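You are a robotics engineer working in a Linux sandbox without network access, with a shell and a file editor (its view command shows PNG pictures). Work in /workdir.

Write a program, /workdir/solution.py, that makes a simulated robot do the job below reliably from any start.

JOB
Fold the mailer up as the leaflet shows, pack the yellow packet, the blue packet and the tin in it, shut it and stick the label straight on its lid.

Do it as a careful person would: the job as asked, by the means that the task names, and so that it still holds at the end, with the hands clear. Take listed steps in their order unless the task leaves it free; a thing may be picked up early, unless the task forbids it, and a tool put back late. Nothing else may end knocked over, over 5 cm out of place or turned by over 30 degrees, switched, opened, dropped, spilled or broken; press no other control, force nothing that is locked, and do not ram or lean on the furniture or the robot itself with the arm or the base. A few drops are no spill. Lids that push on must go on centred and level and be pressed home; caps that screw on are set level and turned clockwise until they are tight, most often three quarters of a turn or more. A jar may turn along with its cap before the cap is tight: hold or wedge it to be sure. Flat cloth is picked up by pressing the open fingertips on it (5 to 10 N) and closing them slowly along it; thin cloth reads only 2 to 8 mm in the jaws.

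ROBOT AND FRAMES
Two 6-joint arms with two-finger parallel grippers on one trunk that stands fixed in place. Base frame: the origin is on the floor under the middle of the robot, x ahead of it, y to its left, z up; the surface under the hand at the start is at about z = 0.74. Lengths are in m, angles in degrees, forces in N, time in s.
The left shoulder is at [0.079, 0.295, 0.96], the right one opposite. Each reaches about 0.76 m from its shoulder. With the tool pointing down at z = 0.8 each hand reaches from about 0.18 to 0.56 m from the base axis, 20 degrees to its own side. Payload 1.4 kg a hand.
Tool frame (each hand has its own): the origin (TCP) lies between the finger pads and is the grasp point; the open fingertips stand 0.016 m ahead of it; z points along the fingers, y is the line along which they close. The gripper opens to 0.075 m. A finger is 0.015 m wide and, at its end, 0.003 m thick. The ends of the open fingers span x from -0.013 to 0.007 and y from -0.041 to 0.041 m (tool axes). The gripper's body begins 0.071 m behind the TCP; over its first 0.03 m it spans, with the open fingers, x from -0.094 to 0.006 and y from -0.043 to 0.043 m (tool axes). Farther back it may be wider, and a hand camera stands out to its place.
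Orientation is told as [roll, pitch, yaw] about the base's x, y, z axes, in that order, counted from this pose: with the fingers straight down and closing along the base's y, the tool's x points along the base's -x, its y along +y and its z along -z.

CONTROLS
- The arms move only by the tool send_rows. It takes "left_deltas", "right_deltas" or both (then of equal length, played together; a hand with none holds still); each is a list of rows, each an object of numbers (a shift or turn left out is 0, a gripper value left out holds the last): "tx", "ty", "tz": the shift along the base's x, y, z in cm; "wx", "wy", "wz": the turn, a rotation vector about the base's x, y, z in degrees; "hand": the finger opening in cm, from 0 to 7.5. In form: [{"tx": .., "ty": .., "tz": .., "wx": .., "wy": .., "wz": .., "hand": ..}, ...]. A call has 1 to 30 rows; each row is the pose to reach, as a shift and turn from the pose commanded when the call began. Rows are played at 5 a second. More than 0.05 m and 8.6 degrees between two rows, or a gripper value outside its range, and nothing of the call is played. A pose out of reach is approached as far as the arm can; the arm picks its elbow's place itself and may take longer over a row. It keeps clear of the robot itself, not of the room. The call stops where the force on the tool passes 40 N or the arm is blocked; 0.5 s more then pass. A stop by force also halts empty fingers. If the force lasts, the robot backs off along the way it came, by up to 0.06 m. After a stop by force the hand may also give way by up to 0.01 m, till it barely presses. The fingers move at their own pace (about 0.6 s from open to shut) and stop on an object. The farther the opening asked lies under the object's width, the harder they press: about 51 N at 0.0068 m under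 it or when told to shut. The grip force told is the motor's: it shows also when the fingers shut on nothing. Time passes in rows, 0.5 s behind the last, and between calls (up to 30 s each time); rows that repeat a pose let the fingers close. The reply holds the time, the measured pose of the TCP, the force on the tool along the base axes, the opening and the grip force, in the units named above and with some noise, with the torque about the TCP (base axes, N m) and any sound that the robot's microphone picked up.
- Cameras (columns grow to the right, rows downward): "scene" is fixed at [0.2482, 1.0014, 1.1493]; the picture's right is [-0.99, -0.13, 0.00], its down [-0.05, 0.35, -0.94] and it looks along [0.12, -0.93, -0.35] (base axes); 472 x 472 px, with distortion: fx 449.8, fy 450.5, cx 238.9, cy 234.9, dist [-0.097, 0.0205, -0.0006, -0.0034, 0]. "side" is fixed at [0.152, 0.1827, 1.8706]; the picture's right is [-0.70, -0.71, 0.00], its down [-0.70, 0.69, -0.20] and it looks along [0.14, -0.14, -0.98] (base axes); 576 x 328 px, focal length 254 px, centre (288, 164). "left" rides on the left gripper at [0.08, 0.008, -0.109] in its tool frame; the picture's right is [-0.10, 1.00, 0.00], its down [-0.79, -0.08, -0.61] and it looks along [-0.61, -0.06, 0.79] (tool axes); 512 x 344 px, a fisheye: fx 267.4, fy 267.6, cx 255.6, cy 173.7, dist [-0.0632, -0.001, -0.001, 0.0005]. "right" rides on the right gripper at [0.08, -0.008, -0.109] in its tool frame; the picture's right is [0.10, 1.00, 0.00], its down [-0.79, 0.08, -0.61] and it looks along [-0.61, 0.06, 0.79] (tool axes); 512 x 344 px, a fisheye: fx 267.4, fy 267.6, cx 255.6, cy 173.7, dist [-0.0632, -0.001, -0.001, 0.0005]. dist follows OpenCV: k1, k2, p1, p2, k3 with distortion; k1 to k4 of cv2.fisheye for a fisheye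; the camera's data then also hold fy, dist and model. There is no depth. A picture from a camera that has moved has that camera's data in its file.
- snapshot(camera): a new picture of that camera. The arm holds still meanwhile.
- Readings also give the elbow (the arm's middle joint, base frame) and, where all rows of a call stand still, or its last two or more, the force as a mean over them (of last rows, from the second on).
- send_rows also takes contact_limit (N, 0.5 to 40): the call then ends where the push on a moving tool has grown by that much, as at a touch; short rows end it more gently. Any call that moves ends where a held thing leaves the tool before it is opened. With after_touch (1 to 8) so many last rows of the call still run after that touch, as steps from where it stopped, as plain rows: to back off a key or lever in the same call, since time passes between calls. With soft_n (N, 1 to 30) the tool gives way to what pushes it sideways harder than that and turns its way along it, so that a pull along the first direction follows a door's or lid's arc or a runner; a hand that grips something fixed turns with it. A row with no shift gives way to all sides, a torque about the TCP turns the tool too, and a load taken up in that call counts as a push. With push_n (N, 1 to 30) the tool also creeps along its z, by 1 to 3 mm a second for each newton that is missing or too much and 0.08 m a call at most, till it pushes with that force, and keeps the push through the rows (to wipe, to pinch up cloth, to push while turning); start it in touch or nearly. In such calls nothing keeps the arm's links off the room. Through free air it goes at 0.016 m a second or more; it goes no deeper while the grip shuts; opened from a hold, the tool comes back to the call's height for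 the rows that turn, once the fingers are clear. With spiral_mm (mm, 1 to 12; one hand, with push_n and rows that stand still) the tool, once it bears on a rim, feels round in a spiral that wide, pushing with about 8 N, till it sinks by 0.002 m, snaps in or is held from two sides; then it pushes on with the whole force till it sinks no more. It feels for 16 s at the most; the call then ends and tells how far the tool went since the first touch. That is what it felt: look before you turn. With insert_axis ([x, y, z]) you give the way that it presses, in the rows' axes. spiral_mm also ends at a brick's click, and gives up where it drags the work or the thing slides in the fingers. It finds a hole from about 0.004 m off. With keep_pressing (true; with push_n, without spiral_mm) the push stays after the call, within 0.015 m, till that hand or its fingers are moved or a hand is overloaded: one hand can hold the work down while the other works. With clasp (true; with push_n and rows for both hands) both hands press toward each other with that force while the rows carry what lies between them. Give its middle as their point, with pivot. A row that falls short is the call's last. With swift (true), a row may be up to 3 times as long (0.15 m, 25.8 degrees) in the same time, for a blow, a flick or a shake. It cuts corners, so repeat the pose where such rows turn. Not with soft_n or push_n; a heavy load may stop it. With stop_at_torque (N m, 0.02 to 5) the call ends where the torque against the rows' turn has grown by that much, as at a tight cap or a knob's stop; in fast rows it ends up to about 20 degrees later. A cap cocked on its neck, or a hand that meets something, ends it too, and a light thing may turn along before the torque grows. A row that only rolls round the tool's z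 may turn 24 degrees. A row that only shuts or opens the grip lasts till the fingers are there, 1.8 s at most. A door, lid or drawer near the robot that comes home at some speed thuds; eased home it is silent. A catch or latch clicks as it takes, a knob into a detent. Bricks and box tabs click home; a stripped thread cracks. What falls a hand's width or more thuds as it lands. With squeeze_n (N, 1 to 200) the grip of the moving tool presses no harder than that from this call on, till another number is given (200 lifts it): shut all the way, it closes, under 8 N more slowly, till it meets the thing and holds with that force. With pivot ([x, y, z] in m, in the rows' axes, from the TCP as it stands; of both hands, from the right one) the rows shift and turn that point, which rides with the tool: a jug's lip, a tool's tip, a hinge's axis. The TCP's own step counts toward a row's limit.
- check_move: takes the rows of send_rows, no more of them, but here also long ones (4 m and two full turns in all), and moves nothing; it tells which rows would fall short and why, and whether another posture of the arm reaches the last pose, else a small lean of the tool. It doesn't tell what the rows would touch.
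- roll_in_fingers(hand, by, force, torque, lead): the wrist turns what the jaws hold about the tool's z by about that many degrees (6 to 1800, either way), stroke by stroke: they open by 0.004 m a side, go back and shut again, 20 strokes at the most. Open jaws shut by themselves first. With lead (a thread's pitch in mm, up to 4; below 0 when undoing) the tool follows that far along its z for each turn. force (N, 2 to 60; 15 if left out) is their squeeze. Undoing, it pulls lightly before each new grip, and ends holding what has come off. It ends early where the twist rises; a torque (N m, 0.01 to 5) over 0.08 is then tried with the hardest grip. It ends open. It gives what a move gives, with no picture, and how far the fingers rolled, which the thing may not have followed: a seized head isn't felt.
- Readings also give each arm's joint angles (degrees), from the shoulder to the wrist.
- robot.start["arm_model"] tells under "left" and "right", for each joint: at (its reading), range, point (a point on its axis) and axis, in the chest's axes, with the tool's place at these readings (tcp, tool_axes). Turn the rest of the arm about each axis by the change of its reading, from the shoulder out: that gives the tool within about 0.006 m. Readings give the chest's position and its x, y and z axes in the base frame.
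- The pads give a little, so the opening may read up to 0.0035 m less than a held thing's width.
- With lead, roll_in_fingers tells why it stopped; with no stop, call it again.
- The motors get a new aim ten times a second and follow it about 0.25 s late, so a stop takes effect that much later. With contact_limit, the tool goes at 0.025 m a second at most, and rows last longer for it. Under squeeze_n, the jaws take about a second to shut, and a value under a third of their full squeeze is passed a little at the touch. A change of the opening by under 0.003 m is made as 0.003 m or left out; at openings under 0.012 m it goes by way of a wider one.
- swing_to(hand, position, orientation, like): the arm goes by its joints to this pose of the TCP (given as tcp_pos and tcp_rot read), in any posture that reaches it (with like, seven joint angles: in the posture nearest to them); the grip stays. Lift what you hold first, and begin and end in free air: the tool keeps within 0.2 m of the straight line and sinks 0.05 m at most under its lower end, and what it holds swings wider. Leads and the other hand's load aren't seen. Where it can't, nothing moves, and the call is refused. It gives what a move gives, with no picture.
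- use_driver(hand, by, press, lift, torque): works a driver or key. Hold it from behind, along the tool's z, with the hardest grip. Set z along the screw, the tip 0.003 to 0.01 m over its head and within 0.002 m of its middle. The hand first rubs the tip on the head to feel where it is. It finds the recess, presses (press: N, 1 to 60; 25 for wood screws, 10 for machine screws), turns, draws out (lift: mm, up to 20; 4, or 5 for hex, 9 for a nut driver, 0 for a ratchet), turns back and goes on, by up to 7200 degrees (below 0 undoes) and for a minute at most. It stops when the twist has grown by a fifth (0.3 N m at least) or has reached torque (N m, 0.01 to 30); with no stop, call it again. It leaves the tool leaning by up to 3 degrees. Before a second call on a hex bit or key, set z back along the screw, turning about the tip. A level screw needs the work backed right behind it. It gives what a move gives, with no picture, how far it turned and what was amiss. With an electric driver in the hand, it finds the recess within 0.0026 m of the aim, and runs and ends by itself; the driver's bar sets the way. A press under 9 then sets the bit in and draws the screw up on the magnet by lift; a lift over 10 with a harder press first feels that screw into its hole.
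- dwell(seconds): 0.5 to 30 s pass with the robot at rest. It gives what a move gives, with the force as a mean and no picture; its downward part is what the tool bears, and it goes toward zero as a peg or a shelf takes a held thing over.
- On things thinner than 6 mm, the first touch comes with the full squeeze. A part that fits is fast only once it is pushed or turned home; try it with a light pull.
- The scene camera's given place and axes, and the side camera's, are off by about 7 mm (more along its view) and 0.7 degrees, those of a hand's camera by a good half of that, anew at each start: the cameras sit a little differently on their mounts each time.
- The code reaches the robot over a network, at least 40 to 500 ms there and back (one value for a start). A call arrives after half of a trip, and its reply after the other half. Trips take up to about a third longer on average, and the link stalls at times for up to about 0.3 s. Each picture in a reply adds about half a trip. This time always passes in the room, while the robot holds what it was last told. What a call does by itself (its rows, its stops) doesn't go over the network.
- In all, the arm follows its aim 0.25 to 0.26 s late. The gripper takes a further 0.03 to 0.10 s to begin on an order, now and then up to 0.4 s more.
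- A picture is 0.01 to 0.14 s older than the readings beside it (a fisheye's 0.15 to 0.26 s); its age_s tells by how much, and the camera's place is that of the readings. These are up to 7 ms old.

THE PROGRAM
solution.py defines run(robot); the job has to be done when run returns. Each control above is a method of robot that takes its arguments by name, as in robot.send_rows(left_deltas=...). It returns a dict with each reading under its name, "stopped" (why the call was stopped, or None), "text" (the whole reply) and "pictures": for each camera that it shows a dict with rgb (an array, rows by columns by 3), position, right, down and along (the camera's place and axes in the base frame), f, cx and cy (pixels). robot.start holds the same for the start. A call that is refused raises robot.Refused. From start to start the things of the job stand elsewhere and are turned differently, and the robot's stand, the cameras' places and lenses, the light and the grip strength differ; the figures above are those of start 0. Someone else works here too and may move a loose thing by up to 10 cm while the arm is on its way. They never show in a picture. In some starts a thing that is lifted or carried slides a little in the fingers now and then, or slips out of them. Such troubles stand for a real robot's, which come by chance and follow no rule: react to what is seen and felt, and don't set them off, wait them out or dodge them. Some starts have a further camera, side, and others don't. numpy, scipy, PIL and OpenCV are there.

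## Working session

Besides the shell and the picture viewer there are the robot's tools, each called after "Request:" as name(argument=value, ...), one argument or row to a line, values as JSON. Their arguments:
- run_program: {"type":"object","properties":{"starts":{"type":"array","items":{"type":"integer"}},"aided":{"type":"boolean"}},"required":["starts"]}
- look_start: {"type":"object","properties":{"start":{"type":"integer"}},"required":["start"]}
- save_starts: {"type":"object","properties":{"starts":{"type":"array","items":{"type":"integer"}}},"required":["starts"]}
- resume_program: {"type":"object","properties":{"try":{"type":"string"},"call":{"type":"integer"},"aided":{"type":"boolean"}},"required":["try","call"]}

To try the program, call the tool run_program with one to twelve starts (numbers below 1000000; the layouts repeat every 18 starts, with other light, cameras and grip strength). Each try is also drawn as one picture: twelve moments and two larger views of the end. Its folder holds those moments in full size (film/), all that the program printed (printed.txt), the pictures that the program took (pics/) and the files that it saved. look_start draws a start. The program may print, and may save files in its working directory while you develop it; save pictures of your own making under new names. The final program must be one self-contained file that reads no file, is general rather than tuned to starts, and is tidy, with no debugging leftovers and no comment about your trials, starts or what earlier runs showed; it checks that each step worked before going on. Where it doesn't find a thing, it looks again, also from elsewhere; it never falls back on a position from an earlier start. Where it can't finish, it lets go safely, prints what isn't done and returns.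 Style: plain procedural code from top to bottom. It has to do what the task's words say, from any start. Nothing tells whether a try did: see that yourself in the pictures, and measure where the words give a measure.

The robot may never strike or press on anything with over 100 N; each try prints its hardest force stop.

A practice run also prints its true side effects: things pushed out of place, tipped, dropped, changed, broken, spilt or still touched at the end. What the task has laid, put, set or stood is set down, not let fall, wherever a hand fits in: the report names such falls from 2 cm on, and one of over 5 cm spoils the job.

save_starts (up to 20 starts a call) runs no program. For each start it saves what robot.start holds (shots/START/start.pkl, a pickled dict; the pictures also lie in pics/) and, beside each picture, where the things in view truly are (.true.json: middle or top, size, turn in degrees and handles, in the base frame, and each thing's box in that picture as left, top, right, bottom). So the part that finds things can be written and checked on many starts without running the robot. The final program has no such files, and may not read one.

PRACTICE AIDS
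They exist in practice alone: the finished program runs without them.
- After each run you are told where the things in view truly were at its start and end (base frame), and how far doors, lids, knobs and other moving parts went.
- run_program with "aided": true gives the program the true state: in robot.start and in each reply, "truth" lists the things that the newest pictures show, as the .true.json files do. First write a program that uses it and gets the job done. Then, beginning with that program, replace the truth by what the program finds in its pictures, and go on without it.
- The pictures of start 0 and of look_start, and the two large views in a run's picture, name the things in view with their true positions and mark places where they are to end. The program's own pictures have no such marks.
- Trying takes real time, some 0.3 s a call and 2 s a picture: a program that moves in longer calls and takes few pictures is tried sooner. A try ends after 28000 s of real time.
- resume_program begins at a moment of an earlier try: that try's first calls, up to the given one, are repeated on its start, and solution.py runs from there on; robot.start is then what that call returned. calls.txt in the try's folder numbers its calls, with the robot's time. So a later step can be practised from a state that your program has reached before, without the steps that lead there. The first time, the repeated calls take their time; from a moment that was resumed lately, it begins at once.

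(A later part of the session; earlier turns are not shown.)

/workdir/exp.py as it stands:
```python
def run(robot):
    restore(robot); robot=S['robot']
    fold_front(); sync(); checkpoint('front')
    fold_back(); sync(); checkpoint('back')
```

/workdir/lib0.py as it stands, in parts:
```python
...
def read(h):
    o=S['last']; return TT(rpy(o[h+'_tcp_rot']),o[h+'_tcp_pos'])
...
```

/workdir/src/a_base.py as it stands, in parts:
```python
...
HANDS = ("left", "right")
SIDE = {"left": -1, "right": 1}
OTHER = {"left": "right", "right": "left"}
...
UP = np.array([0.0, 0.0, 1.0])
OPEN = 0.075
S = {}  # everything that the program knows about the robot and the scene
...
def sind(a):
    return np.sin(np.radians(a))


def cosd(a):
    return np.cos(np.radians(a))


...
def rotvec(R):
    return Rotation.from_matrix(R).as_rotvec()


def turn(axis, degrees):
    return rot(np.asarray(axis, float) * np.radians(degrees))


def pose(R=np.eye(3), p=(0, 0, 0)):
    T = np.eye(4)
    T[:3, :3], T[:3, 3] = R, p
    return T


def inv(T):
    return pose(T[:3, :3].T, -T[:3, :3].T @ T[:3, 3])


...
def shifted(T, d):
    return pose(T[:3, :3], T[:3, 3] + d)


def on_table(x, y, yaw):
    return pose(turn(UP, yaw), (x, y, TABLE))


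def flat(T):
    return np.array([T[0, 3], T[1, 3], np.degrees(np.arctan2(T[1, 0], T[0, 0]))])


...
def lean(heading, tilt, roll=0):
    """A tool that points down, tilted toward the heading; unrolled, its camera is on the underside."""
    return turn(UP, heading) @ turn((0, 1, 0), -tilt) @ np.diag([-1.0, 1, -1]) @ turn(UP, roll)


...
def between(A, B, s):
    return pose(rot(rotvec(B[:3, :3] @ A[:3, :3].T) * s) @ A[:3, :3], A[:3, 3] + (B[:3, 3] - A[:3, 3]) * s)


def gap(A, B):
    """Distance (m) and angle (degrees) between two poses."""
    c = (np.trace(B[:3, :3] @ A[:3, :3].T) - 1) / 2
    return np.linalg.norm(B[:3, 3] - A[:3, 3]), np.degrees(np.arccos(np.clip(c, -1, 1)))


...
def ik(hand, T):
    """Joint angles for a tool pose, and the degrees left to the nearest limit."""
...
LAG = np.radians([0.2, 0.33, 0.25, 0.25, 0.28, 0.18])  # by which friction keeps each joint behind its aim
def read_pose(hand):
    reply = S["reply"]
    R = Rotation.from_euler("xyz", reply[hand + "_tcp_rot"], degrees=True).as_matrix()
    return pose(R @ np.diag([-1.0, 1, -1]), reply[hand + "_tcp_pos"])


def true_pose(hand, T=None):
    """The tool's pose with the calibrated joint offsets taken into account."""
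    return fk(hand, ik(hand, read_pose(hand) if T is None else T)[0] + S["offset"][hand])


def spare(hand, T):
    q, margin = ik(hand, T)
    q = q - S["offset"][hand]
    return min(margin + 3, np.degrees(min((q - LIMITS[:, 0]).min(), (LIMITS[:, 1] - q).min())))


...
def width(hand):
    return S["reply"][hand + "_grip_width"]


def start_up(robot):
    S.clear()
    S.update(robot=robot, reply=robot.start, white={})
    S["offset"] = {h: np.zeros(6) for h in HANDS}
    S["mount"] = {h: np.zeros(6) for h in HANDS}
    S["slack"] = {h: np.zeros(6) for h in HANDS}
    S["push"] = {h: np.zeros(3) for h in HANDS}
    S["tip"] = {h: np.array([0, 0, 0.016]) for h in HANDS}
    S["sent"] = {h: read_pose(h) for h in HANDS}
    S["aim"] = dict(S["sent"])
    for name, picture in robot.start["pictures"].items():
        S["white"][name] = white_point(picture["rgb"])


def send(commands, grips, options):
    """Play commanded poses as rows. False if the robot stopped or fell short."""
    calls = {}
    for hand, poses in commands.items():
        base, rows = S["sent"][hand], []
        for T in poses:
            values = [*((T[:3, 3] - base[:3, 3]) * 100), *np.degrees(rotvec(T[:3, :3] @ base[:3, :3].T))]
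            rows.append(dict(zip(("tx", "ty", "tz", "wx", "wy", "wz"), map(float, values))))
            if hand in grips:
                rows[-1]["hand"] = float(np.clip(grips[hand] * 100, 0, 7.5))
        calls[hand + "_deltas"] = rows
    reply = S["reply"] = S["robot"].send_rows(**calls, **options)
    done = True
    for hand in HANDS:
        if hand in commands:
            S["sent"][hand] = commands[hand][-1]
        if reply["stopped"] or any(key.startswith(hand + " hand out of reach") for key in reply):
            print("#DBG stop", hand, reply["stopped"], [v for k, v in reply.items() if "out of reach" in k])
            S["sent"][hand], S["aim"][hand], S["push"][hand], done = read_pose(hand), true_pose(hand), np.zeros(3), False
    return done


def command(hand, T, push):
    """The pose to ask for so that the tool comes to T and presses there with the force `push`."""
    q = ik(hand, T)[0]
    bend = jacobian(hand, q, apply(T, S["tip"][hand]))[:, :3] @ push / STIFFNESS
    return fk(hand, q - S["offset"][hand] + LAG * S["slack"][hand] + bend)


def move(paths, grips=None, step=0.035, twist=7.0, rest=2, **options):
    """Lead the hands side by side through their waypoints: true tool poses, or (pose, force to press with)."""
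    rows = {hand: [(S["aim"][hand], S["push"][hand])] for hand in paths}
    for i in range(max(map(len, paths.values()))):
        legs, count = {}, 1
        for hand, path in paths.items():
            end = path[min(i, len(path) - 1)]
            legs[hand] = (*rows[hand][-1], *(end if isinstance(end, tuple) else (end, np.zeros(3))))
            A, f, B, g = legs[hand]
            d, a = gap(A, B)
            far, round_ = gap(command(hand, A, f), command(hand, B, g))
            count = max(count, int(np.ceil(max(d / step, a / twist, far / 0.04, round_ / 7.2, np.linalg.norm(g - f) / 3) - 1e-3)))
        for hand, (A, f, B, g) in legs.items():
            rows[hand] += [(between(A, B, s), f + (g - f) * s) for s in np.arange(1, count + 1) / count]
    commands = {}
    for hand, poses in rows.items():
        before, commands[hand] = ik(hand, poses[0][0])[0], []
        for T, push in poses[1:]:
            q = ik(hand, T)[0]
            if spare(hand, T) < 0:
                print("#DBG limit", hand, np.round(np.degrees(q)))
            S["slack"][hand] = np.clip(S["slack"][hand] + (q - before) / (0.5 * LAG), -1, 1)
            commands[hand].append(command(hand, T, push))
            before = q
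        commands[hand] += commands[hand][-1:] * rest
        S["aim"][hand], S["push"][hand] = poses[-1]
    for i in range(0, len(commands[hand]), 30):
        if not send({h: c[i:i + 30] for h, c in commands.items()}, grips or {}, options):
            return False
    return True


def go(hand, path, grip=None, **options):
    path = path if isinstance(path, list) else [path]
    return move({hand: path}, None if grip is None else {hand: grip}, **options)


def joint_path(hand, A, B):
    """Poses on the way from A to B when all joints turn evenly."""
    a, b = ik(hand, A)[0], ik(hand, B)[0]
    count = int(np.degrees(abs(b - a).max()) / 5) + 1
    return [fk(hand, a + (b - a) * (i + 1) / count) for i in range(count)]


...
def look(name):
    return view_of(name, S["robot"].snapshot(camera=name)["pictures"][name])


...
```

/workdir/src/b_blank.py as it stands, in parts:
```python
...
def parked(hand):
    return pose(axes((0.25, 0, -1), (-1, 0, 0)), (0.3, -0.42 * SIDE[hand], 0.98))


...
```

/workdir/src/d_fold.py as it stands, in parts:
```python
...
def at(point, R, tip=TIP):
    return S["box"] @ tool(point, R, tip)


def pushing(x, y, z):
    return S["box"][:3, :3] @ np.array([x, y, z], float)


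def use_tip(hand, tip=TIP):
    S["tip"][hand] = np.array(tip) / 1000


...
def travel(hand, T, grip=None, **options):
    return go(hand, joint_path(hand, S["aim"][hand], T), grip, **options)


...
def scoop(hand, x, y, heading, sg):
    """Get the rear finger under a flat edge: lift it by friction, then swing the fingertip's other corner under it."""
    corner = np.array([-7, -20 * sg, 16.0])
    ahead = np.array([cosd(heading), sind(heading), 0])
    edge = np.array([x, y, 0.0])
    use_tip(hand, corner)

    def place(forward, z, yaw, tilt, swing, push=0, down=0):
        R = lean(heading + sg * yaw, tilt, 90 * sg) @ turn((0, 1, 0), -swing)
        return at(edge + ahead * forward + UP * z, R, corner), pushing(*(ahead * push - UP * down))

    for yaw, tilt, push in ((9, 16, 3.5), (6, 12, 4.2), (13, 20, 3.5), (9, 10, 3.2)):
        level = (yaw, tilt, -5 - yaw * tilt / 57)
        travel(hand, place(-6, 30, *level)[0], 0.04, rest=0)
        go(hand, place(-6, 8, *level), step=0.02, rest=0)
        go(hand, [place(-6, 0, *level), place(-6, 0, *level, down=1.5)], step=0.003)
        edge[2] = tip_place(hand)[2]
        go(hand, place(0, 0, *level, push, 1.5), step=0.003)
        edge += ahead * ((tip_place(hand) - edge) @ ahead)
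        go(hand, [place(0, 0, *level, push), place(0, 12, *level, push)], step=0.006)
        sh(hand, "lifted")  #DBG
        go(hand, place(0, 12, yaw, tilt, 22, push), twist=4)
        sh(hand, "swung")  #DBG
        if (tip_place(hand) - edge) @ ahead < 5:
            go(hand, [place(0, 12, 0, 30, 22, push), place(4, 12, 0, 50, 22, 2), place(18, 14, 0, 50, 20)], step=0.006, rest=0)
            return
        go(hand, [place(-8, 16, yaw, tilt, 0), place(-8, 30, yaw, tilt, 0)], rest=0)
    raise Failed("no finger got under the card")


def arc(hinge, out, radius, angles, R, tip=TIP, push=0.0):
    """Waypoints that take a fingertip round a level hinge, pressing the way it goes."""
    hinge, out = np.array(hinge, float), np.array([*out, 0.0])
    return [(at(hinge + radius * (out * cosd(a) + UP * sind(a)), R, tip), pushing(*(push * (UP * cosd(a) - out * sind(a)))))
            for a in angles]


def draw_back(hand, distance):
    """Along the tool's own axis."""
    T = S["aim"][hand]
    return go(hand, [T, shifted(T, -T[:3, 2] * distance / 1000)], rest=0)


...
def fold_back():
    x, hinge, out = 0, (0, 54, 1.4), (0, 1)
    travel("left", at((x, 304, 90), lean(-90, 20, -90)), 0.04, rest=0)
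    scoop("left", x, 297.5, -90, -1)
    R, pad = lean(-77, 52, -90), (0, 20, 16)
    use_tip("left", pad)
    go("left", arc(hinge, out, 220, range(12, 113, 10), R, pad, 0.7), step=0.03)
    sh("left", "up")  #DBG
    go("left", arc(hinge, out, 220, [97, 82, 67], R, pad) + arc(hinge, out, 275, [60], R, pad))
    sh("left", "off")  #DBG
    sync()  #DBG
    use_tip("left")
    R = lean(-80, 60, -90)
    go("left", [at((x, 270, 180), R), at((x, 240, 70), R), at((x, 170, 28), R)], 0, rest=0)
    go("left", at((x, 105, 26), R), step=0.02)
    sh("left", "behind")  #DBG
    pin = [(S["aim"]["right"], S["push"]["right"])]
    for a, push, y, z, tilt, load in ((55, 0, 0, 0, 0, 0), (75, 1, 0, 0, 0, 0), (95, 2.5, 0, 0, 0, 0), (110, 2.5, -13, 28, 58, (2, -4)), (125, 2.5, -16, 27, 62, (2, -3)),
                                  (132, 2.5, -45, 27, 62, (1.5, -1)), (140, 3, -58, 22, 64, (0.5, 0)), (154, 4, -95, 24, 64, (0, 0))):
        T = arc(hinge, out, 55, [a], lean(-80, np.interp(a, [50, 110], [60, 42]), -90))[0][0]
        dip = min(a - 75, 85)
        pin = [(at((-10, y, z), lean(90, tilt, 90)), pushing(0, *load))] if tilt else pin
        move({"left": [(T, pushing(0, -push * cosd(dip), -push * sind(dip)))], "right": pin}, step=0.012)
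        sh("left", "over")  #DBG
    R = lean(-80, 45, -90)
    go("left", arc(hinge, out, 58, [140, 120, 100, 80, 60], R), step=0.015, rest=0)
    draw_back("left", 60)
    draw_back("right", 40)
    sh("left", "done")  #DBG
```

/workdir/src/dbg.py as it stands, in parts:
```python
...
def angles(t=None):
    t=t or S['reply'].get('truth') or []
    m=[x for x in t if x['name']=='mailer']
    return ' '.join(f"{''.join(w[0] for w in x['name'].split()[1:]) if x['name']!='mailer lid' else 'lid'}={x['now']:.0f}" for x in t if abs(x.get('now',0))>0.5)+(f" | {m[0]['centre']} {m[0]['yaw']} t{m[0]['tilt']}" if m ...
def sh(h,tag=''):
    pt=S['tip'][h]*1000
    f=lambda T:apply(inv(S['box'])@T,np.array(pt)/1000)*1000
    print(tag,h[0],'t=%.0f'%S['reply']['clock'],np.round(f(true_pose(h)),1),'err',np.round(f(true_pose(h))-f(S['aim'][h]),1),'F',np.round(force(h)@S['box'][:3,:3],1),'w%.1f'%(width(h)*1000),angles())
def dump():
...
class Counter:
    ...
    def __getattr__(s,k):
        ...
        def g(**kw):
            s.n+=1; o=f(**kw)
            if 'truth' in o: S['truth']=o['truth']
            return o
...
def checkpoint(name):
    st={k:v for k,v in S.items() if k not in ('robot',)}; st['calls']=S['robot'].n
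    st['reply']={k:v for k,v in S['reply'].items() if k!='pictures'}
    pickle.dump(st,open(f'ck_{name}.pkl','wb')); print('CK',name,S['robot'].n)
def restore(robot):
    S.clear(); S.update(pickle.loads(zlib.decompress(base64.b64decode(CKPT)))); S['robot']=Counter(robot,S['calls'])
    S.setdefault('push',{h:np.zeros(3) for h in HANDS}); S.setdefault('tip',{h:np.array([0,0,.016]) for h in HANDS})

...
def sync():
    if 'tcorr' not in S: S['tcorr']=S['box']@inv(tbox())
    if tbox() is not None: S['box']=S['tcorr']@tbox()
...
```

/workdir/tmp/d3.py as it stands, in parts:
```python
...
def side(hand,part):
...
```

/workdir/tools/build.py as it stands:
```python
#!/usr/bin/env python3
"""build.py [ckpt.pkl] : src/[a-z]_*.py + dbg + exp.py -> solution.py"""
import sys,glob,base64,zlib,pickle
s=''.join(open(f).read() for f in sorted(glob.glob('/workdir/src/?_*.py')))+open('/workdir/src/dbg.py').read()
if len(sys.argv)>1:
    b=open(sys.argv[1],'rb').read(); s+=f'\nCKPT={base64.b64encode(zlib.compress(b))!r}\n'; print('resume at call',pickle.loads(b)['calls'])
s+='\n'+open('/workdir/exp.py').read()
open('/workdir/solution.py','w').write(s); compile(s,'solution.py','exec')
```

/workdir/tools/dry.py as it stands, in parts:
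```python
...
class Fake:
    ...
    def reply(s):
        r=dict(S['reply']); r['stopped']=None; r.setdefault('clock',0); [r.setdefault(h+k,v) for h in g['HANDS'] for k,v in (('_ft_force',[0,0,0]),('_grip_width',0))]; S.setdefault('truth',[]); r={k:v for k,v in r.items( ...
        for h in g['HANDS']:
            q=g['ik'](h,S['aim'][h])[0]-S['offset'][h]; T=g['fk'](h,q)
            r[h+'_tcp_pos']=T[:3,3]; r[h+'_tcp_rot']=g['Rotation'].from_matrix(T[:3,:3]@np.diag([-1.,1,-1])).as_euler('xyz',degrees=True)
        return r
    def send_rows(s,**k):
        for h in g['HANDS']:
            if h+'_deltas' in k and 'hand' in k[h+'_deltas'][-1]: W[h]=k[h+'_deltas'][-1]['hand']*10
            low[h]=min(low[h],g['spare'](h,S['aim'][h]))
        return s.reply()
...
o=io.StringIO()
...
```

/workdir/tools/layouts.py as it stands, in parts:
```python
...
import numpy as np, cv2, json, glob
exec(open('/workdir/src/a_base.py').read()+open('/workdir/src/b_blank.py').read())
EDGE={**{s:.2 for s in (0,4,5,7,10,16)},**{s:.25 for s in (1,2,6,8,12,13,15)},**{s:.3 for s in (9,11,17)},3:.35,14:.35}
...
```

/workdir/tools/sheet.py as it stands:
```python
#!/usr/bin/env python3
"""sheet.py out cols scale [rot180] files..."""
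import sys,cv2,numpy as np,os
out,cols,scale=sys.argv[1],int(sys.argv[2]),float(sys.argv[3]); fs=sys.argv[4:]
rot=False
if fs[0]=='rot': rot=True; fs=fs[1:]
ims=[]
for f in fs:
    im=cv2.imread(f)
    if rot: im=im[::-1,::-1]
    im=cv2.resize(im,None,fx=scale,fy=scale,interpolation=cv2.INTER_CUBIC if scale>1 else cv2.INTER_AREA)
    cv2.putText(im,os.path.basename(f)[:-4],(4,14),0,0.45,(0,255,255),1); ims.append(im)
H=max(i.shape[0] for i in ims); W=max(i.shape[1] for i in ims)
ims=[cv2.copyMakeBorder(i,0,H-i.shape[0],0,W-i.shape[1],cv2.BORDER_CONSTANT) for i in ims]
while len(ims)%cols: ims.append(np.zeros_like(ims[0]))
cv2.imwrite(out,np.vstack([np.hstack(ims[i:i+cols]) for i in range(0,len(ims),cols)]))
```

```bash
cd /workdir && python3 - <<'E'
s=open('/workdir/src/a_base.py').read()
a=s.index('def send('); b=s.index('def command(')
s=s[:a]+'''def send(commands, options):
    """Play commanded poses and finger openings as rows. False if the robot stopped or fell short."""
    calls = {}
    for hand, poses in commands.items():
        base, rows = S["sent"][hand], []
        for T, opening in poses:
            values = [*((T[:3, 3] - base[:3, 3]) * 100), *np.degrees(rotvec(T[:3, :3] @ base[:3, :3].T)), opening / 10]
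            rows.append(dict(zip(("tx", "ty", "tz", "wx", "wy", "wz", "hand"), map(float, values))))
        calls[hand + "_deltas"] = rows
    reply = S["reply"] = S["robot"].send_rows(**calls, **options)
    done = True
    for hand in HANDS:
        if hand in commands:
            S["sent"][hand] = commands[hand][-1][0]
        if reply["stopped"] or any(key.startswith(hand + " hand out of reach") for key in reply):
            print("#DBG stop", hand, reply["stopped"], [v for k, v in reply.items() if "out of reach" in k])
            S["sent"][hand], S["aim"][hand], S["push"][hand], done = read_pose(hand), true_pose(hand), np.zeros(3), False
    return done


'''+s[b:]
a=s.index('def move('); b=s.index('def joint_path(')
s=s[:a]+'''def move(paths, grips=None, step=0.035, twist=7.0, rest=2, **options):
    """Lead the hands side by side through their waypoints: a true tool pose, or (pose, force to press with[, opening])."""
    S["grip"].update(grips or {})
    rows = {hand: [(S["aim"][hand], S["push"][hand], S["grip"][hand])] for hand in paths}
    for i in range(max(map(len, paths.values()))):
        legs, count = {}, 1
        for hand, path in paths.items():
            end = path[min(i, len(path) - 1)]
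            end = end if isinstance(end, tuple) else (end, np.zeros(3))
            A, f, v, B, g, w = legs[hand] = (*rows[hand][-1], *end, rows[hand][-1][2])[:6]
            d, a = gap(A, B)
            far, round_ = gap(command(hand, A, f), command(hand, B, g))
            count = max(count, int(np.ceil(max(d / step, a / twist, far / 0.04, round_ / 7.2, np.linalg.norm(g - f) / 3) - 1e-3)))
        for hand, (A, f, v, B, g, w) in legs.items():
            rows[hand] += [(between(A, B, s), f + (g - f) * s, v + (w - v) * s) for s in np.arange(1, count + 1) / count]
    commands = {}
    for hand, poses in rows.items():
        before, commands[hand] = ik(hand, poses[0][0])[0], []
        for T, push, opening in poses[1:]:
            q = ik(hand, T)[0]
            if spare(hand, T) < 0:  #DBG
                print("#DBG limit", hand, np.round(np.degrees(q)))
            S["slack"][hand] = np.clip(S["slack"][hand] + (q - before) / (0.5 * LAG), -1, 1)
            commands[hand].append((command(hand, T, push), opening))
            before = q
        commands[hand] += commands[hand][-1:] * rest
        S["aim"][hand], S["push"][hand], S["grip"][hand] = poses[-1]
    for i in range(0, len(commands[hand]), 30):
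        if not send({h: c[i:i + 30] for h, c in commands.items()}, options):
            return False
    return True


def go(hand, path, grip=None, **options):
    path = path if isinstance(path, list) else [path]
    return move({hand: path}, None if grip is None else {hand: grip}, **options)


'''+s[b:]
s=s.replace('OPEN = 0.075','OPEN = 75').replace('''    S["sent"] = {h: read_pose(h) for h in HANDS}''','''    S["grip"] = {h: OPEN for h in HANDS}
    S["sent"] = {h: read_pose(h) for h in HANDS}''').replace('''    return S["reply"][hand + "_grip_width"]''','''    return S["reply"][hand + "_grip_width"] * 1000''')
open('/workdir/src/a_base.py','w').write(s)
s=open('/workdir/src/d_fold.py').read()
s=s.replace('[0], 0.04, rest=0)','[0], 40, rest=0)').replace('-90)), 0.04, rest=0)','-90)), 40, rest=0)')
s+='''

def hold_front(hand):
    """Take the front wall by its faces, leaning away from the other side."""
    sg = SIDE[hand]
    grasp = at((45 * sg, -56, 52), lean(90 + 90 * sg, 38), (0, 0, 0))
    use_tip(hand)
    travel(hand, shifted(grasp, UP * 0.06 - grasp[:3, 2] * 0.02), 45, rest=0)
    go(hand, grasp, step=0.02)
    go(hand, grasp, 0)
    sh(hand, "grasp")  #DBG


def carry(hand, places):
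    """Lead the held mailer through the given poses."""
    grasp = inv(S["box"]) @ S["aim"][hand]
    path, before = [], S["box"]
    for place in places:
        path += [between(before, place, s) @ grasp for s in np.linspace(0, 1, int(gap(before, place)[1] / 15) + 2)[1:]]
        before = place
    S["box"] = before
    return go(hand, path, step=0.02, twist=5)


def fold_ears(hand):
    sg = SIDE[hand]
    use_tip(hand)
    for end, first, last in ((-1, (-45, 35), (-5, 60)), (1, (0, 51), (-30, 62))):
        def place(angle, z=16, radius=40, push=0):
            heading, tilt = (np.interp(angle, [-22, 152], pair) for pair in zip(first, last))
            point = (sg * (87.3 + radius * cosd(angle)), end * (57 - radius * sind(angle)), z)
            return at(point, lean(90 + sg * (90 + heading), tilt, 85 * sg)), pushing(-sg * push * sind(angle), -end * push * cosd(angle), 0)

        start = place(-25, radius=42)[0]
        travel(hand, shifted(start, pushing(0.05 * sg, 0, 0.05)), 0, rest=0)
        go(hand, [shifted(start, pushing(0.03 * sg, 0, 0.005)), start], step=0.02, rest=0)
        go(hand, [place(a, push=1.5) for a in (0, 30, 60, 90)], step=0.012)
        sh(hand, "ear")  #DBG
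        go(hand, [place(a, push=1.5) for a in (120, 152)], step=0.012)
        sh(hand, "ear")  #DBG
        go(hand, [place(a) for a in (120, 90)] + [shifted(place(90)[0], pushing(0.07 * sg, 0, 0.02))], step=0.02, rest=0)
    sh(hand, "ears")  #DBG


def fold_side(hand):
    sg, holder, y = SIDE[hand], OTHER[hand], -22

    def facing(tilt, back=0):
        return turn((1, 0, 0), back) @ lean(90 + 90 * sg, tilt, 90 * sg)

    level, R = S["box"], facing(52)
    use_tip(hand)
    travel(hand, at((sg * 262, y, 60), R), 0, rest=0)
    pivot = pose(p=(-0.0907 * sg, 0, 0))
    carry(holder, [level @ pivot @ pose(turn((0, 1, 0), -10 * sg)) @ inv(pivot)])
    sh(holder, "tilted")  #DBG
    tilted, S["box"] = S["box"], level
    go(hand, [at((sg * 262, y, 16), R), at((sg * 225, y, 16), R)], step=0.02)
    S["box"] = tilted
    carry(holder, [level])
    sh(hand, "under")  #DBG
    hinge, out = (sg * 90.7, y, 1.4), (sg, 0)
    go(hand, arc(hinge, out, 130, [20, 35], R, push=1), step=0.02)
    sh(hand, "raised")  #DBG
    go(hand, arc(hinge, out, 128, [50, 65], R, push=1) + arc(hinge, out, 126, [80, 94], facing(45), push=1), step=0.02)
    sh(hand, "raised")  #DBG
    for angle, tilt, back, opening, radius in ((12, 42, 4, 55, 50), (50, 26, 9, 55, 48), (90, 8, 14, 56, 48), (115, 2, 14, 50, 45), (140, 0, 14, 36, 42), (180, 0, 14, 9, 40)):
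        tip = (0, sg * opening / 2, 16)
        point = (sg * (86 - radius * sind(angle) - 3 * (angle > 100)), y, 77 + radius * cosd(angle))
        go(hand, (at(point, facing(tilt, back), tip), pushing(-sg * cosd(min(angle, 90)), 0, -1.5 * sind(angle)), opening), step=0.012, twist=5)
        sh(hand, "roll %d" % angle)  #DBG
        print("#DBG", [k + str(v) for k, v in S["reply"].items() if "sound" in k])
    go(hand, S["aim"][hand], 0)
    sh(hand, "pinch")  #DBG
    print("#DBG", S["reply"]["text"][-300:])
'''
open('/workdir/src/d_fold.py','w').write(s)
s=open('/workdir/src/dbg.py').read()
s=s.replace("(width(h)*1000)","width(h)").replace("    S.setdefault('push'","    S.setdefault('grip',{h:float(np.clip(round(width(h)),0,75)) for h in HANDS}); S.setdefault('push'")
open('/workdir/src/dbg.py','w').write(s)
open('/workdir/exp.py','w').write('''def run(robot):
    restore(robot); robot=S['robot']
    go('right',shifted(S['aim']['right'],UP*0.08),rest=0); travel('right',parked('right'),rest=0)
    go('left',[shifted(S['aim']['left'],pushing(-.15,0.03,0.05)),at((-170,60,170),lean(-20,38)),at((-110,-56,150),lean(0,38))],rest=0)
    hold_front('left')
    carry('left',[on_table(.405,.05,-20),on_table(.405,.05,-82),on_table(.405,.16,-82)]); sh('left','carried'); print(flat(S['box'])); sync(); print(flat(S['box']))
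    checkpoint('held')
    fold_ears('right'); sync(); checkpoint('ears'); look('scene'); look('right')
    fold_side('right'); look('scene'); look('right'); look('left'); checkpoint('pinch')
    go('right',S['aim']['right'],30); draw_back('right',70); look('right'); sh('right','end'); checkpoint('side')
''')
E
python3 tools/build.py runs/034_start5/ck_back.pkl && sed -i "s/r.setdefault('clock',0);/r.setdefault('clock',0); r['text']='';/" tools/dry.py && python3 tools/dry.py
```

```text
resume at call 91
limits: 0 [] [] {'left': 33, 'right': 14}
```

Request:
resume_program(
  try="034_start5",
  call=91,
  aided=true,
)

```text
start 5: the program ran to its end; ended at 316 s after 38 calls; force stops 0; side effects: refill front is still touched; refill right inner is still touched; picture: runs/035_start5/film.png
truly, at the start (base frame, m): mailer middle [0.397, -0.002, 0.741], turned 6.0 degrees; packet middle [0.563, 0.312, 0.748], turned 127.0 degrees; mailer inside top [0.397, 0.002, 0.743], turned 6.0 degrees; packet middle [0.331, 0.41, 0.748], turned 55.0 degrees; tin middle [0.487, 0.504, 0.748], turned 121.0 degrees; label middle [0.266, -0.317, 0.815], turned -97.0 degrees; label feeder middle [0.304, -0.322, 0.777], turned -97.0 degrees; mailer tuck flap middle [0.369, 0.261, 0.741], turned to -0.0 degrees (shut 90.0, open 0.0); mailer left lid wing middle [0.272, 0.164, 0.741], turned to 0.0 degrees (shut 90.0, open 0.0); mailer lid middle [0.378, 0.176, 0.741], turned to -0.0 degrees (shut 90.0, open 0.0); mailer left back ear middle [0.277, 0.074, 0.741], turned to 0.0 degrees (shut 90.0, open 0.0); mailer back wall middle [0.388, 0.088, 0.741], turned to -0.0 degrees (shut 90.0, open 0.0); mailer right lid wing middle [0.484, 0.187, 0.741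], turned to 0.0 degrees (shut 90.0, open 0.0); mailer right back ear middle [0.499, 0.098, 0.741], turned to 0.0 degrees (shut 90.0, open 0.0); mailer left outer wall middle [0.27, -0.016, 0.741], turned to -0.0 degrees (shut 90.0, open 0.0); mailer left front ear middle [0.296, -0.103, 0.741], turned to -0.0 degrees (shut 90.0, open 0.0)
truly, at the end (base frame, m): mailer middle [0.402, 0.168, 0.744], turned -81.0 degrees; packet middle [0.563, 0.312, 0.748], turned 127.0 degrees; mailer inside top [0.406, 0.168, 0.746], turned -81.0 degrees; packet middle [0.316, 0.433, 0.748], turned 38.0 degrees; tin middle [0.487, 0.504, 0.748], turned 121.0 degrees; label middle [0.266, -0.317, 0.815], turned -97.0 degrees; mailer front wall middle [0.348, 0.159, 0.783], turned to 86.9 degrees (shut 90.0, open 0.0); mailer right inner wall middle [0.422, 0.069, 0.822], turned to 71.3 degrees (shut 90.0, open 0.0); mailer left front ear middle [0.33, 0.269, 0.782], turned to -1.0 degrees (shut 90.0, open 0.0); mailer right front ear middle [0.386, 0.075, 0.782], turned to 87.2 degrees (shut 90.0, open 0.0); mailer right wall top middle [0.426, 0.036, 0.806], turned to 34.9 degrees (shut 90.0, open 0.0); mailer right outer wall middle [0.421, 0.057, 0.774], turned to 54.0 degrees (shut 90.0, open 0.0); mailer left outer wall middle [0.381, 0.293, 0.745], turned to 0.4 degrees (shut 90.0, open 0.0); mailer right back ear middle [0.472, 0.081, 0.783], turned to 66.9 degrees (shut 90.0, open 0.0); mailer back wall middle [0.475, 0.179, 0.772], turned to 58.9 degrees (shut 90.0, open 0.0); mailer left wall top middle [0.375, 0.333, 0.745], turned to 1.1 degrees (shut 90.0, open 0.0)
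truly, parts that move: mailer tuck flap turns from 90 (shut) to 0 (open) degrees: -0 at the start, -0 to 3.8 on the way, 1.2 at the end; mailer left lid wing turns from 90 (shut) to 0 (open) degrees: 0 at the start, 0 to 0.1 on the way, 0.1 at the end; mailer lid turns from 90 (shut) to 0 (open) degrees: -0 at the start, -0 to 9.3 on the way, 0.4 at the end; mailer left back ear turns from 90 (shut) to 0 (open) degrees: 0 at the start, -5.1 to 0.1 on the way, -1 at the end; mailer back wall turns from 90 (shut) to 0 (open) degrees: -0 at the start, -0 to 138.5 on the way, 58.9 at the end; mailer right lid wing turns from 90 (shut) to 0 (open) degrees: 0 at the start, 0 to 0.1 on the way, 0 at the end; mailer right back ear turns from 90 (shut) to 0 (open) degrees: 0 at the start, -5.1 to 118.8 on the way, 66.9 at the end; mailer left outer wall turns from 90 (shut) to 0 (open) degrees: -0 at the start, -0.2 to 2.8 on the way, 0.4 at the end
, 0.172, 0.745] -80.0 t3
CK ears 108
tilted l t=288 [-31.2 -56.6  40. ] err [-2.2  1.4  0.6] F [ 1.6 -0.4  4. ] w2.1 fw=89 lfe=-1 low=3 rfe=87 bw=55 lwt=5 lbe=-1 | [0.402, 0.169, 0.764] -81.0 t9
under r t=292 [225.6 -25.7  12.5] err [ 0.6 -3.7 -3.5] F [ 0.6  0.7 -1.1] w0.0 riw=4 fw=87 rwt=5 lfe=-1 row=8 low=1 rfe=87 bw=56 lwt=1 lbe=-1 | [0.401, 0.167, 0.745] -81.0 t3
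raised r t=294 [196.8 -22.1  75.7] err [-0.4 -0.1 -0.3] F [ 0.5  0.4 -1.2] w0.0 riw=9 fw=87 rwt=10 lfe=-1 row=30 low=1 rfe=87 rbe=61 bw=56 lwt=1 | [0.401, 0.167, 0.745] -81.0 t3
raised r t=297 [ 81.3 -25.2 127.6] err [-0.6 -3.2  0.6] F [ 2.  -1.9  0.5] w0.0 riw=8 fw=87 rwt=10 lfe=-1 rfe=90 row=90 low=1 rbe=90 bw=56 lwt=1 | [0.402, 0.167, 0.745] -81.0 t3
roll 12 r t=299 [ 93.4 -22.  113.6] err [-2.7 -1.3  6. ] F [-0.2  2.3  1. ] w55.0 riw=12 fw=87 rwt=14 lfe=-1 rfe=90 row=90 rbe=90 bw=56 lwt=1 | [0.402, 0.167, 0.745] -81.0 t3
#DBG []
roll 50 r t=301 [ 73.6 -22.5  96.3] err [-0.3 -2.4  0.4] F [ 2.4 -2.3  1.4] w54.9 riw=14 rwt=47 fw=87 rfe=90 lfe=-1 row=90 rbe=92 bw=56 lwt=1 | [0.402, 0.167, 0.744] -81.0 t3
#DBG []
roll 90 r t=303 [ 68.3 -24.   75.2] err [ 2.6 -3.   2. ] F [ 3.2 -2.9  1.8] w54.9 rwt=64 riw=33 fw=87 rfe=90 row=90 lfe=-1 rbe=93 bw=56 lwt=1 | [0.402, 0.167, 0.744] -81.0 t3
#DBG []
roll 115 r t=304 [ 70.2 -23.1  61. ] err [ 3.  -1.3  3.9] F [ 2.6 -2.1  2.6] w49.0 rwt=67 riw=53 rfe=90 fw=87 row=90 lfe=-1 rbe=93 bw=57 lwt=1 | [0.402, 0.168, 0.744] -81.0 t3
#DBG []
roll 140 r t=306 [ 75.9 -21.6  53.7] err [1.9 0.4 8.9] F [ 2.9 -2.4  3.6] w35.7 rwt=62 riw=76 rfe=90 row=90 fw=87 lfe=-1 rbe=92 bw=57 lwt=1 | [0.403, 0.169, 0.744] -81.0 t2
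#DBG []
roll 180 r t=308 [ 86.3 -19.5  52. ] err [-1.2  2.5 15. ] F [-0.1  1.   4.9] w10.2 rwt=58 rfe=90 riw=117 row=90 fw=88 lfe=-1 rbe=90 bw=57 lwt=1 | [0.403, 0.172, 0.744] -80.0 t2
#DBG []
pinch r t=310 [ 86.8 -19.5  51.9] err [-0.7  2.5 14.9] F [ 3.1 -3.3  4.1] w8.1 rwt=57 rfe=90 riw=122 row=90 fw=88 lfe=-1 rbe=90 bw=58 lwt=1 | [0.403, 0.172, 0.744] -80.0 t2
#DBG idth: 0.0081
right_finger_force: 47.5
right_joint angles: [48.2, 58.0, 0.0, 56.4, 52.5, 96.9, 38.8]
right_elbow: [0.223, -0.1182, 1.1]
right joints allow a turn about the tool's z of: [80.0, -160.0]
chest position: [-0.0, -0.0001, 0.96]
chest axes: [[1.0, 0.0, 0.0], [0.0, 1.0, 0.0], [0.0, 0.0, 1.0]]
CK pinch 126
end r t=315 [ 87.9 -37.4 101.5] err [ 0.4  1.6 -3.5] F [-1.   2.1 -1.8] w30.0 fw=87 riw=71 lfe=-1 rfe=87 rwt=35 row=54 rbe=67 bw=59 lwt=1 | [0.402, 0.168, 0.744] -81.0 t3
CK side 129
```

```bash
cd /workdir && head -12 runs/035_start5/printed.txt | cut -c1-220; ls runs/035_start5/pics; python3 tools/sheet.py tmp/a.png 3 1.0 $(ls runs/035_start5/pics/*.png | tail -6)
```

```text
grasp l t=247 [-33.  -53.7  36.7] err [ 2.2  2.3 -2.7] F [-0.2  0.3  0.2] w2.1 fw=89 lfe=-1 bw=74 lbe=-1 rfe=-1 | [0.405, -0.027, 0.742] 7.0 t0
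carried l t=254 [-36.6 -55.7  40.7] err [-1.4  0.3  1.3] F [ 0.8  0.1 -0.8] w2.1 fw=86 lfe=-1 bw=72 lbe=-1 rfe=-1 | [0.401, 0.164, 0.746] -82.0 t4
[  0.405   0.16  -82.   ]
[  0.4025   0.1601 -82.4693]
CK held 98
ear r t=263 [ 86.7 -20.6  15. ] err [-0.6 -3.6 -1. ] F [ 2.1 -1.9  1. ] w0.0 rfe=90 fw=86 lfe=-1 rbe=-1 bw=71 lbe=-1 | [0.403, 0.168, 0.745] -81.0 t3
ear r t=265 [ 50.8 -38.   16.2] err [-1.2  0.2  0.2] F [ 1.4 -0.1  1. ] w0.0 rfe=165 fw=86 lfe=-1 rbe=-1 bw=71 lbe=-1 | [0.402, 0.168, 0.745] -81.0 t3
ear r t=277 [86.2 15.7 13. ] err [-1.1 -1.3 -3. ] F [ 0.5  1.7 -1.3] w0.0 rbe=78 fw=88 rfe=87 lfe=-1 bw=72 | [0.396, 0.168, 0.745] -81.0 t3
ear r t=279 [54.7 38.2 13.3] err [ 2.8 -0.1 -2.7] F [ 2.6 -3.2  2.1] w0.0 fw=86 rbe=119 row=1 rfe=87 lfe=-1 bw=51 | [0.405, 0.173, 0.745] -80.0 t3
ears r t=281 [158.8  16.   32.6] err [ 1.5 -1.  -3.4] F [-0.9  0.9 -1.9] w0.0 fw=86 row=1 lfe=-1 rfe=87 rbe=61 bw=54 | [0.405, 0.172, 0.745] -80.0 t3
CK ears 108
tilted l t=288 [-31.2 -56.6  40. ] err [-2.2  1.4  0.6] F [ 1.6 -0.4  4. ] w2.1 fw=89 lfe=-1 low=3 rfe=87 bw=55 lwt=5 lbe=-1 | [0.402, 0.169, 0.764] -81.0 t9
142_scene.json
142_scene.png
143_right.json
143_right.png
158_scene.json
158_scene.png
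159_right.json
159_right.png
160_left.json
160_left.png
163_right.json
163_right.png
```

View /workdir/tmp/a.png

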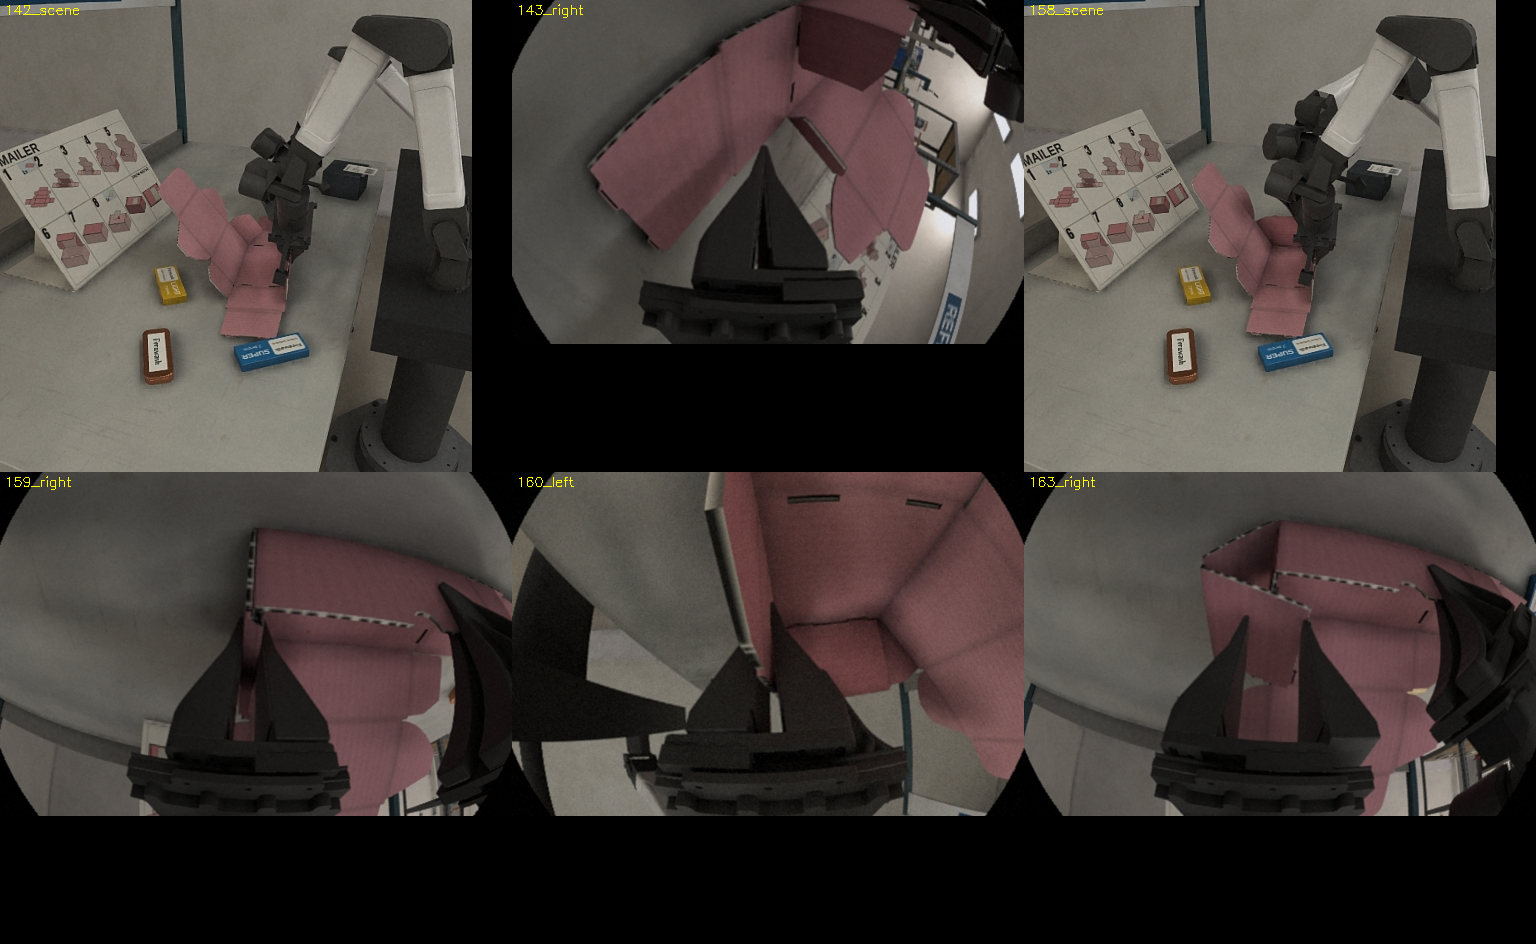

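```bash
cd /workdir
python3 - <<'E'
s=open('/workdir/src/d_fold.py').read()
s=s.replace('''        def place(angle, z=16, radius=40, push=0):
''','''        def place(angle, radius=40, push=0):
            z = np.interp(angle, [0, 80, 155], [22, 28, 13])
''').replace("(120, 152)]","(120, 140, 156)]").replace("[place(a) for a in (120, 90)]","[place(a) for a in (130, 100)]").replace("shifted(place(90)[0]","shifted(place(100)[0]")
s=s.replace('''    go(hand, grasp, 0)
''','''    go(hand, grasp, 0)
    S["aim"][hand] = true_pose(hand)
''').replace('''path += [between(before, place, s) @ grasp for s''','''path += [(between(before, place, s) @ grasp, -2 * UP) for s''')
s=s.replace('''        print("#DBG", [k + str(v) for k, v in S["reply"].items() if "sound" in k])\n''','').replace('''    print("#DBG", S["reply"]["text"][-300:])\n''','')
open('/workdir/src/d_fold.py','w').write(s)
s=open('/workdir/src/dbg.py').read()
s=s.replace("            if 'truth' in o:","            for l in o.get('text','').splitlines():\n                if any(w in l.lower() for w in ('sound','click','hear','thud','microph')): print('!!',l[:150])\n            if 'truth' in o:")
s=s.replace('''if abs(x.get('now',0))>0.5)''','''if abs(x.get('now',0))>2.5)''')
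open('/workdir/src/dbg.py','w').write(s)
open('/workdir/exp.py','w').write('''def run(robot):
    restore(robot); robot=S['robot']
    go('left',(shifted(S['aim']['left'],UP*-0.002),-2.5*UP)); sh('left'); sync()
    fold_ears('right'); sync(); checkpoint('ears')
    fold_side('right'); checkpoint('pinch')
    go('right',S['aim']['right'],14); sh('right','14'); go('right',S['aim']['right'],30); draw_back('right',70); look('right'); sh('right','end'); checkpoint('side')
''')
E
python3 tools/build.py runs/035_start5/ck_held.pkl && python3 tools/dry.py
```

```text
resume at call 98
limits: 0 [] [] {'left': 37, 'right': 19}
```

Request:
resume_program(
  try="035_start5",
  call=98,
  aided=true,
)

```text
start 5: the program ran to its end; ended at 317 s after 28 calls; force stops 0; side effects: refill front is still touched; picture: runs/036_start5/film.png
truly, at the start (base frame, m): mailer middle [0.397, -0.002, 0.741], turned 6.0 degrees; packet middle [0.563, 0.312, 0.748], turned 127.0 degrees; mailer inside top [0.397, 0.002, 0.743], turned 6.0 degrees; packet middle [0.331, 0.41, 0.748], turned 55.0 degrees; tin middle [0.487, 0.504, 0.748], turned 121.0 degrees; label middle [0.266, -0.317, 0.815], turned -97.0 degrees; label feeder middle [0.304, -0.322, 0.777], turned -97.0 degrees; mailer tuck flap middle [0.369, 0.261, 0.741], turned to -0.0 degrees (shut 90.0, open 0.0); mailer left lid wing middle [0.272, 0.164, 0.741], turned to 0.0 degrees (shut 90.0, open 0.0); mailer lid middle [0.378, 0.176, 0.741], turned to -0.0 degrees (shut 90.0, open 0.0); mailer left back ear middle [0.277, 0.074, 0.741], turned to 0.0 degrees (shut 90.0, open 0.0); mailer back wall middle [0.388, 0.088, 0.741], turned to -0.0 degrees (shut 90.0, open 0.0); mailer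 right lid wing middle [0.484, 0.187, 0.741], turned to 0.0 degrees (shut 90.0, open 0.0); mailer right back ear middle [0.499, 0.098, 0.741], turned to 0.0 degrees (shut 90.0, open 0.0); mailer left outer wall middle [0.27, -0.016, 0.741], turned to -0.0 degrees (shut 90.0, open 0.0); mailer left front ear middle [0.296, -0.103, 0.741], turned to -0.0 degrees (shut 90.0, open 0.0)
truly, at the end (base frame, m): mailer middle [0.397, 0.166, 0.744], turned -81.0 degrees; packet middle [0.563, 0.312, 0.748], turned 127.0 degrees; mailer inside top [0.401, 0.167, 0.746], turned -81.0 degrees; packet middle [0.315, 0.435, 0.748], turned 36.0 degrees; tin middle [0.487, 0.504, 0.748], turned 121.0 degrees; label middle [0.266, -0.317, 0.815], turned -97.0 degrees; mailer front wall middle [0.344, 0.157, 0.781], turned to 89.2 degrees (shut 90.0, open 0.0); mailer right inner wall middle [0.415, 0.061, 0.822], turned to 67.9 degrees (shut 90.0, open 0.0); mailer left front ear middle [0.327, 0.267, 0.782], turned to -1.0 degrees (shut 90.0, open 0.0); mailer right front ear middle [0.381, 0.074, 0.779], turned to 89.3 degrees (shut 90.0, open 0.0); mailer right wall top middle [0.419, 0.03, 0.802], turned to 34.0 degrees (shut 90.0, open 0.0); mailer right outer wall middle [0.415, 0.053, 0.771], turned to 51.2 degrees (shut 90.0, open 0.0); mailer left outer wall middle [0.378, 0.292, 0.746], turned to 0.2 degrees (shut 90.0, open 0.0); mailer right back ear middle [0.459, 0.086, 0.784], turned to 88.2 degrees (shut 90.0, open 0.0); mailer back wall middle [0.468, 0.176, 0.775], turned to 63.1 degrees (shut 90.0, open 0.0); mailer left wall top middle [0.372, 0.331, 0.747], turned to 0.9 degrees (shut 90.0, open 0.0)
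truly, parts that move: mailer tuck flap turns from 90 (shut) to 0 (open) degrees: -0 at the start, -0 to 1.2 on the way, 1.2 at the end; mailer left lid wing turns from 90 (shut) to 0 (open) degrees: 0 at the start, 0 to 0.1 on the way, 0.1 at the end; mailer lid turns from 90 (shut) to 0 (open) degrees: -0 at the start, -0 to 0.6 on the way, 0.4 at the end; mailer left back ear turns from 90 (shut) to 0 (open) degrees: 0 at the start, -1 to 0 on the way, -0.9 at the end; mailer back wall turns from 90 (shut) to 0 (open) degrees: -0 at the start, -0 to 75.8 on the way, 63.1 at the end; mailer right lid wing turns from 90 (shut) to 0 (open) degrees: 0 at the start, 0 to 0 on the way, 0 at the end; mailer right back ear turns from 90 (shut) to 0 (open) degrees: 0 at the start, -1 to 169.8 on the way, 88.2 at the end; mailer left outer wall turns from 90 (shut) to 0 (open) degrees: -0 at the start, -0 to 2.6 on the way, 0.2 at the end
 0.743] -81.0 t1
ear r t=267 [ 49.9 -42.6  14.3] err [-0.8 -1.8  1.3] F [0.9 0.1 1.1] w0.0 fw=90 bw=71 | [0.4, 0.17, 0.743] -81.0 t1
ear r t=278 [87.2 14.9 22.2] err [-0.1 -2.1 -3.8] F [ 0.9  1.5 -1.1] w0.0 rbe=91 fw=91 bw=75 | [0.393, 0.169, 0.743] -81.0 t1
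ear r t=280 [51.  42.8 16.1] err [0.2 2.  3.1] F [ 2.1 -3.2  1.3] w0.0 rbe=170 fw=90 bw=64 | [0.397, 0.169, 0.743] -81.0 t1
ears r t=283 [151.2  16.1  42.6] err [ 0.8 -1.5 -1.4] F [-0.7  3.  -3.1] w0.0 fw=90 rbe=90 bw=63 | [0.397, 0.169, 0.743] -81.0 t1
CK ears 109
tilted l t=288 [-33.8 -53.1  36.2] err [-4.1 -3.  -1.1] F [ 2.3 -0.7  3.7] w2.1 fw=90 low=3 bw=63 lwt=4 rbe=90 | [0.397, 0.171, 0.759] -81.0 t7
under r t=292 [226.1 -24.1  12.5] err [ 1.1 -2.1 -3.5] F [ 1.1  1.2 -0.4] w0.0 riw=6 fw=90 rwt=6 row=8 bw=63 rbe=90 | [0.398, 0.17, 0.744] -81.0 t2
raised r t=294 [196.6 -23.   75.5] err [-0.6 -1.  -0.5] F [ 1.2 -0.8 -0.7] w0.0 riw=9 fw=90 rwt=10 row=30 bw=63 rbe=90 | [0.398, 0.17, 0.744] -81.0 t2
raised r t=297 [ 81.  -21.9 130.2] err [-0.9  0.1  3.1] F [ 2.1 -2.5  0.2] w0.0 riw=7 fw=90 rwt=8 row=90 rbe=90 bw=63 | [0.398, 0.17, 0.744] -81.0 t2
roll 12 r t=299 [ 95.7 -21.4 108.7] err [-0.3 -0.6  1.1] F [0.3 1.8 0.5] w54.8 riw=11 fw=90 rwt=13 row=90 rbe=90 bw=63 | [0.398, 0.17, 0.744] -81.0 t2
roll 50 r t=301 [ 75.  -19.9  96.4] err [1.1 0.2 0.4] F [ 2.8 -2.6  1.4] w54.8 riw=14 rwt=43 fw=90 row=90 rbe=90 bw=63 | [0.398, 0.17, 0.744] -81.0 t2
roll 90 r t=303 [ 67.8 -20.6  75.5] err [2.1 0.5 2.3] F [ 3.4 -2.6  2.1] w54.8 rwt=64 riw=31 fw=90 row=90 rbe=90 bw=63 | [0.398, 0.17, 0.744] -81.0 t2
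roll 115 r t=305 [ 67.2 -20.4  60.9] err [-0.   1.4  3.8] F [ 2.7 -2.4  2. ] w49.8 riw=53 rwt=63 fw=90 row=90 rbe=90 bw=63 | [0.398, 0.17, 0.744] -81.0 t2
roll 140 r t=307 [ 74.9 -20.1  48.6] err [0.9 1.9 3.7] F [ 0.5 -0.   2.7] w34.1 riw=82 rwt=61 row=90 fw=90 rbe=91 bw=63 | [0.398, 0.17, 0.744] -81.0 t2
roll 180 r t=309 [ 88.  -18.8  41.6] err [0.5 3.2 4.6] F [0.5 0.3 1.9] w8.8 riw=120 row=90 rwt=60 fw=90 rbe=90 bw=63 | [0.398, 0.17, 0.744] -81.0 t2
pinch r t=311 [ 87.8 -18.8  41.2] err [0.3 3.2 4.2] F [0.4 0.4 1.5] w8.4 riw=121 row=90 rwt=59 fw=90 rbe=90 bw=63 | [0.398, 0.17, 0.744] -81.0 t2
CK pinch 122
14 r t=313 [ 87.2 -19.3  41.3] err [-0.3  2.7  4.3] F [ 0.7 -1.3  0.8] w14.5 riw=116 row=90 rwt=56 fw=90 rbe=90 bw=63 | [0.398, 0.169, 0.744] -81.0 t2
end r t=316 [ 86.5 -40.6 107.1] err [-1.  -1.7  2.2] F [ 1.2 -0.3 -0.6] w30.5 fw=89 riw=68 rwt=34 row=51 rbe=88 bw=63 | [0.397, 0.166, 0.744] -81.0 t2
CK side 126
```

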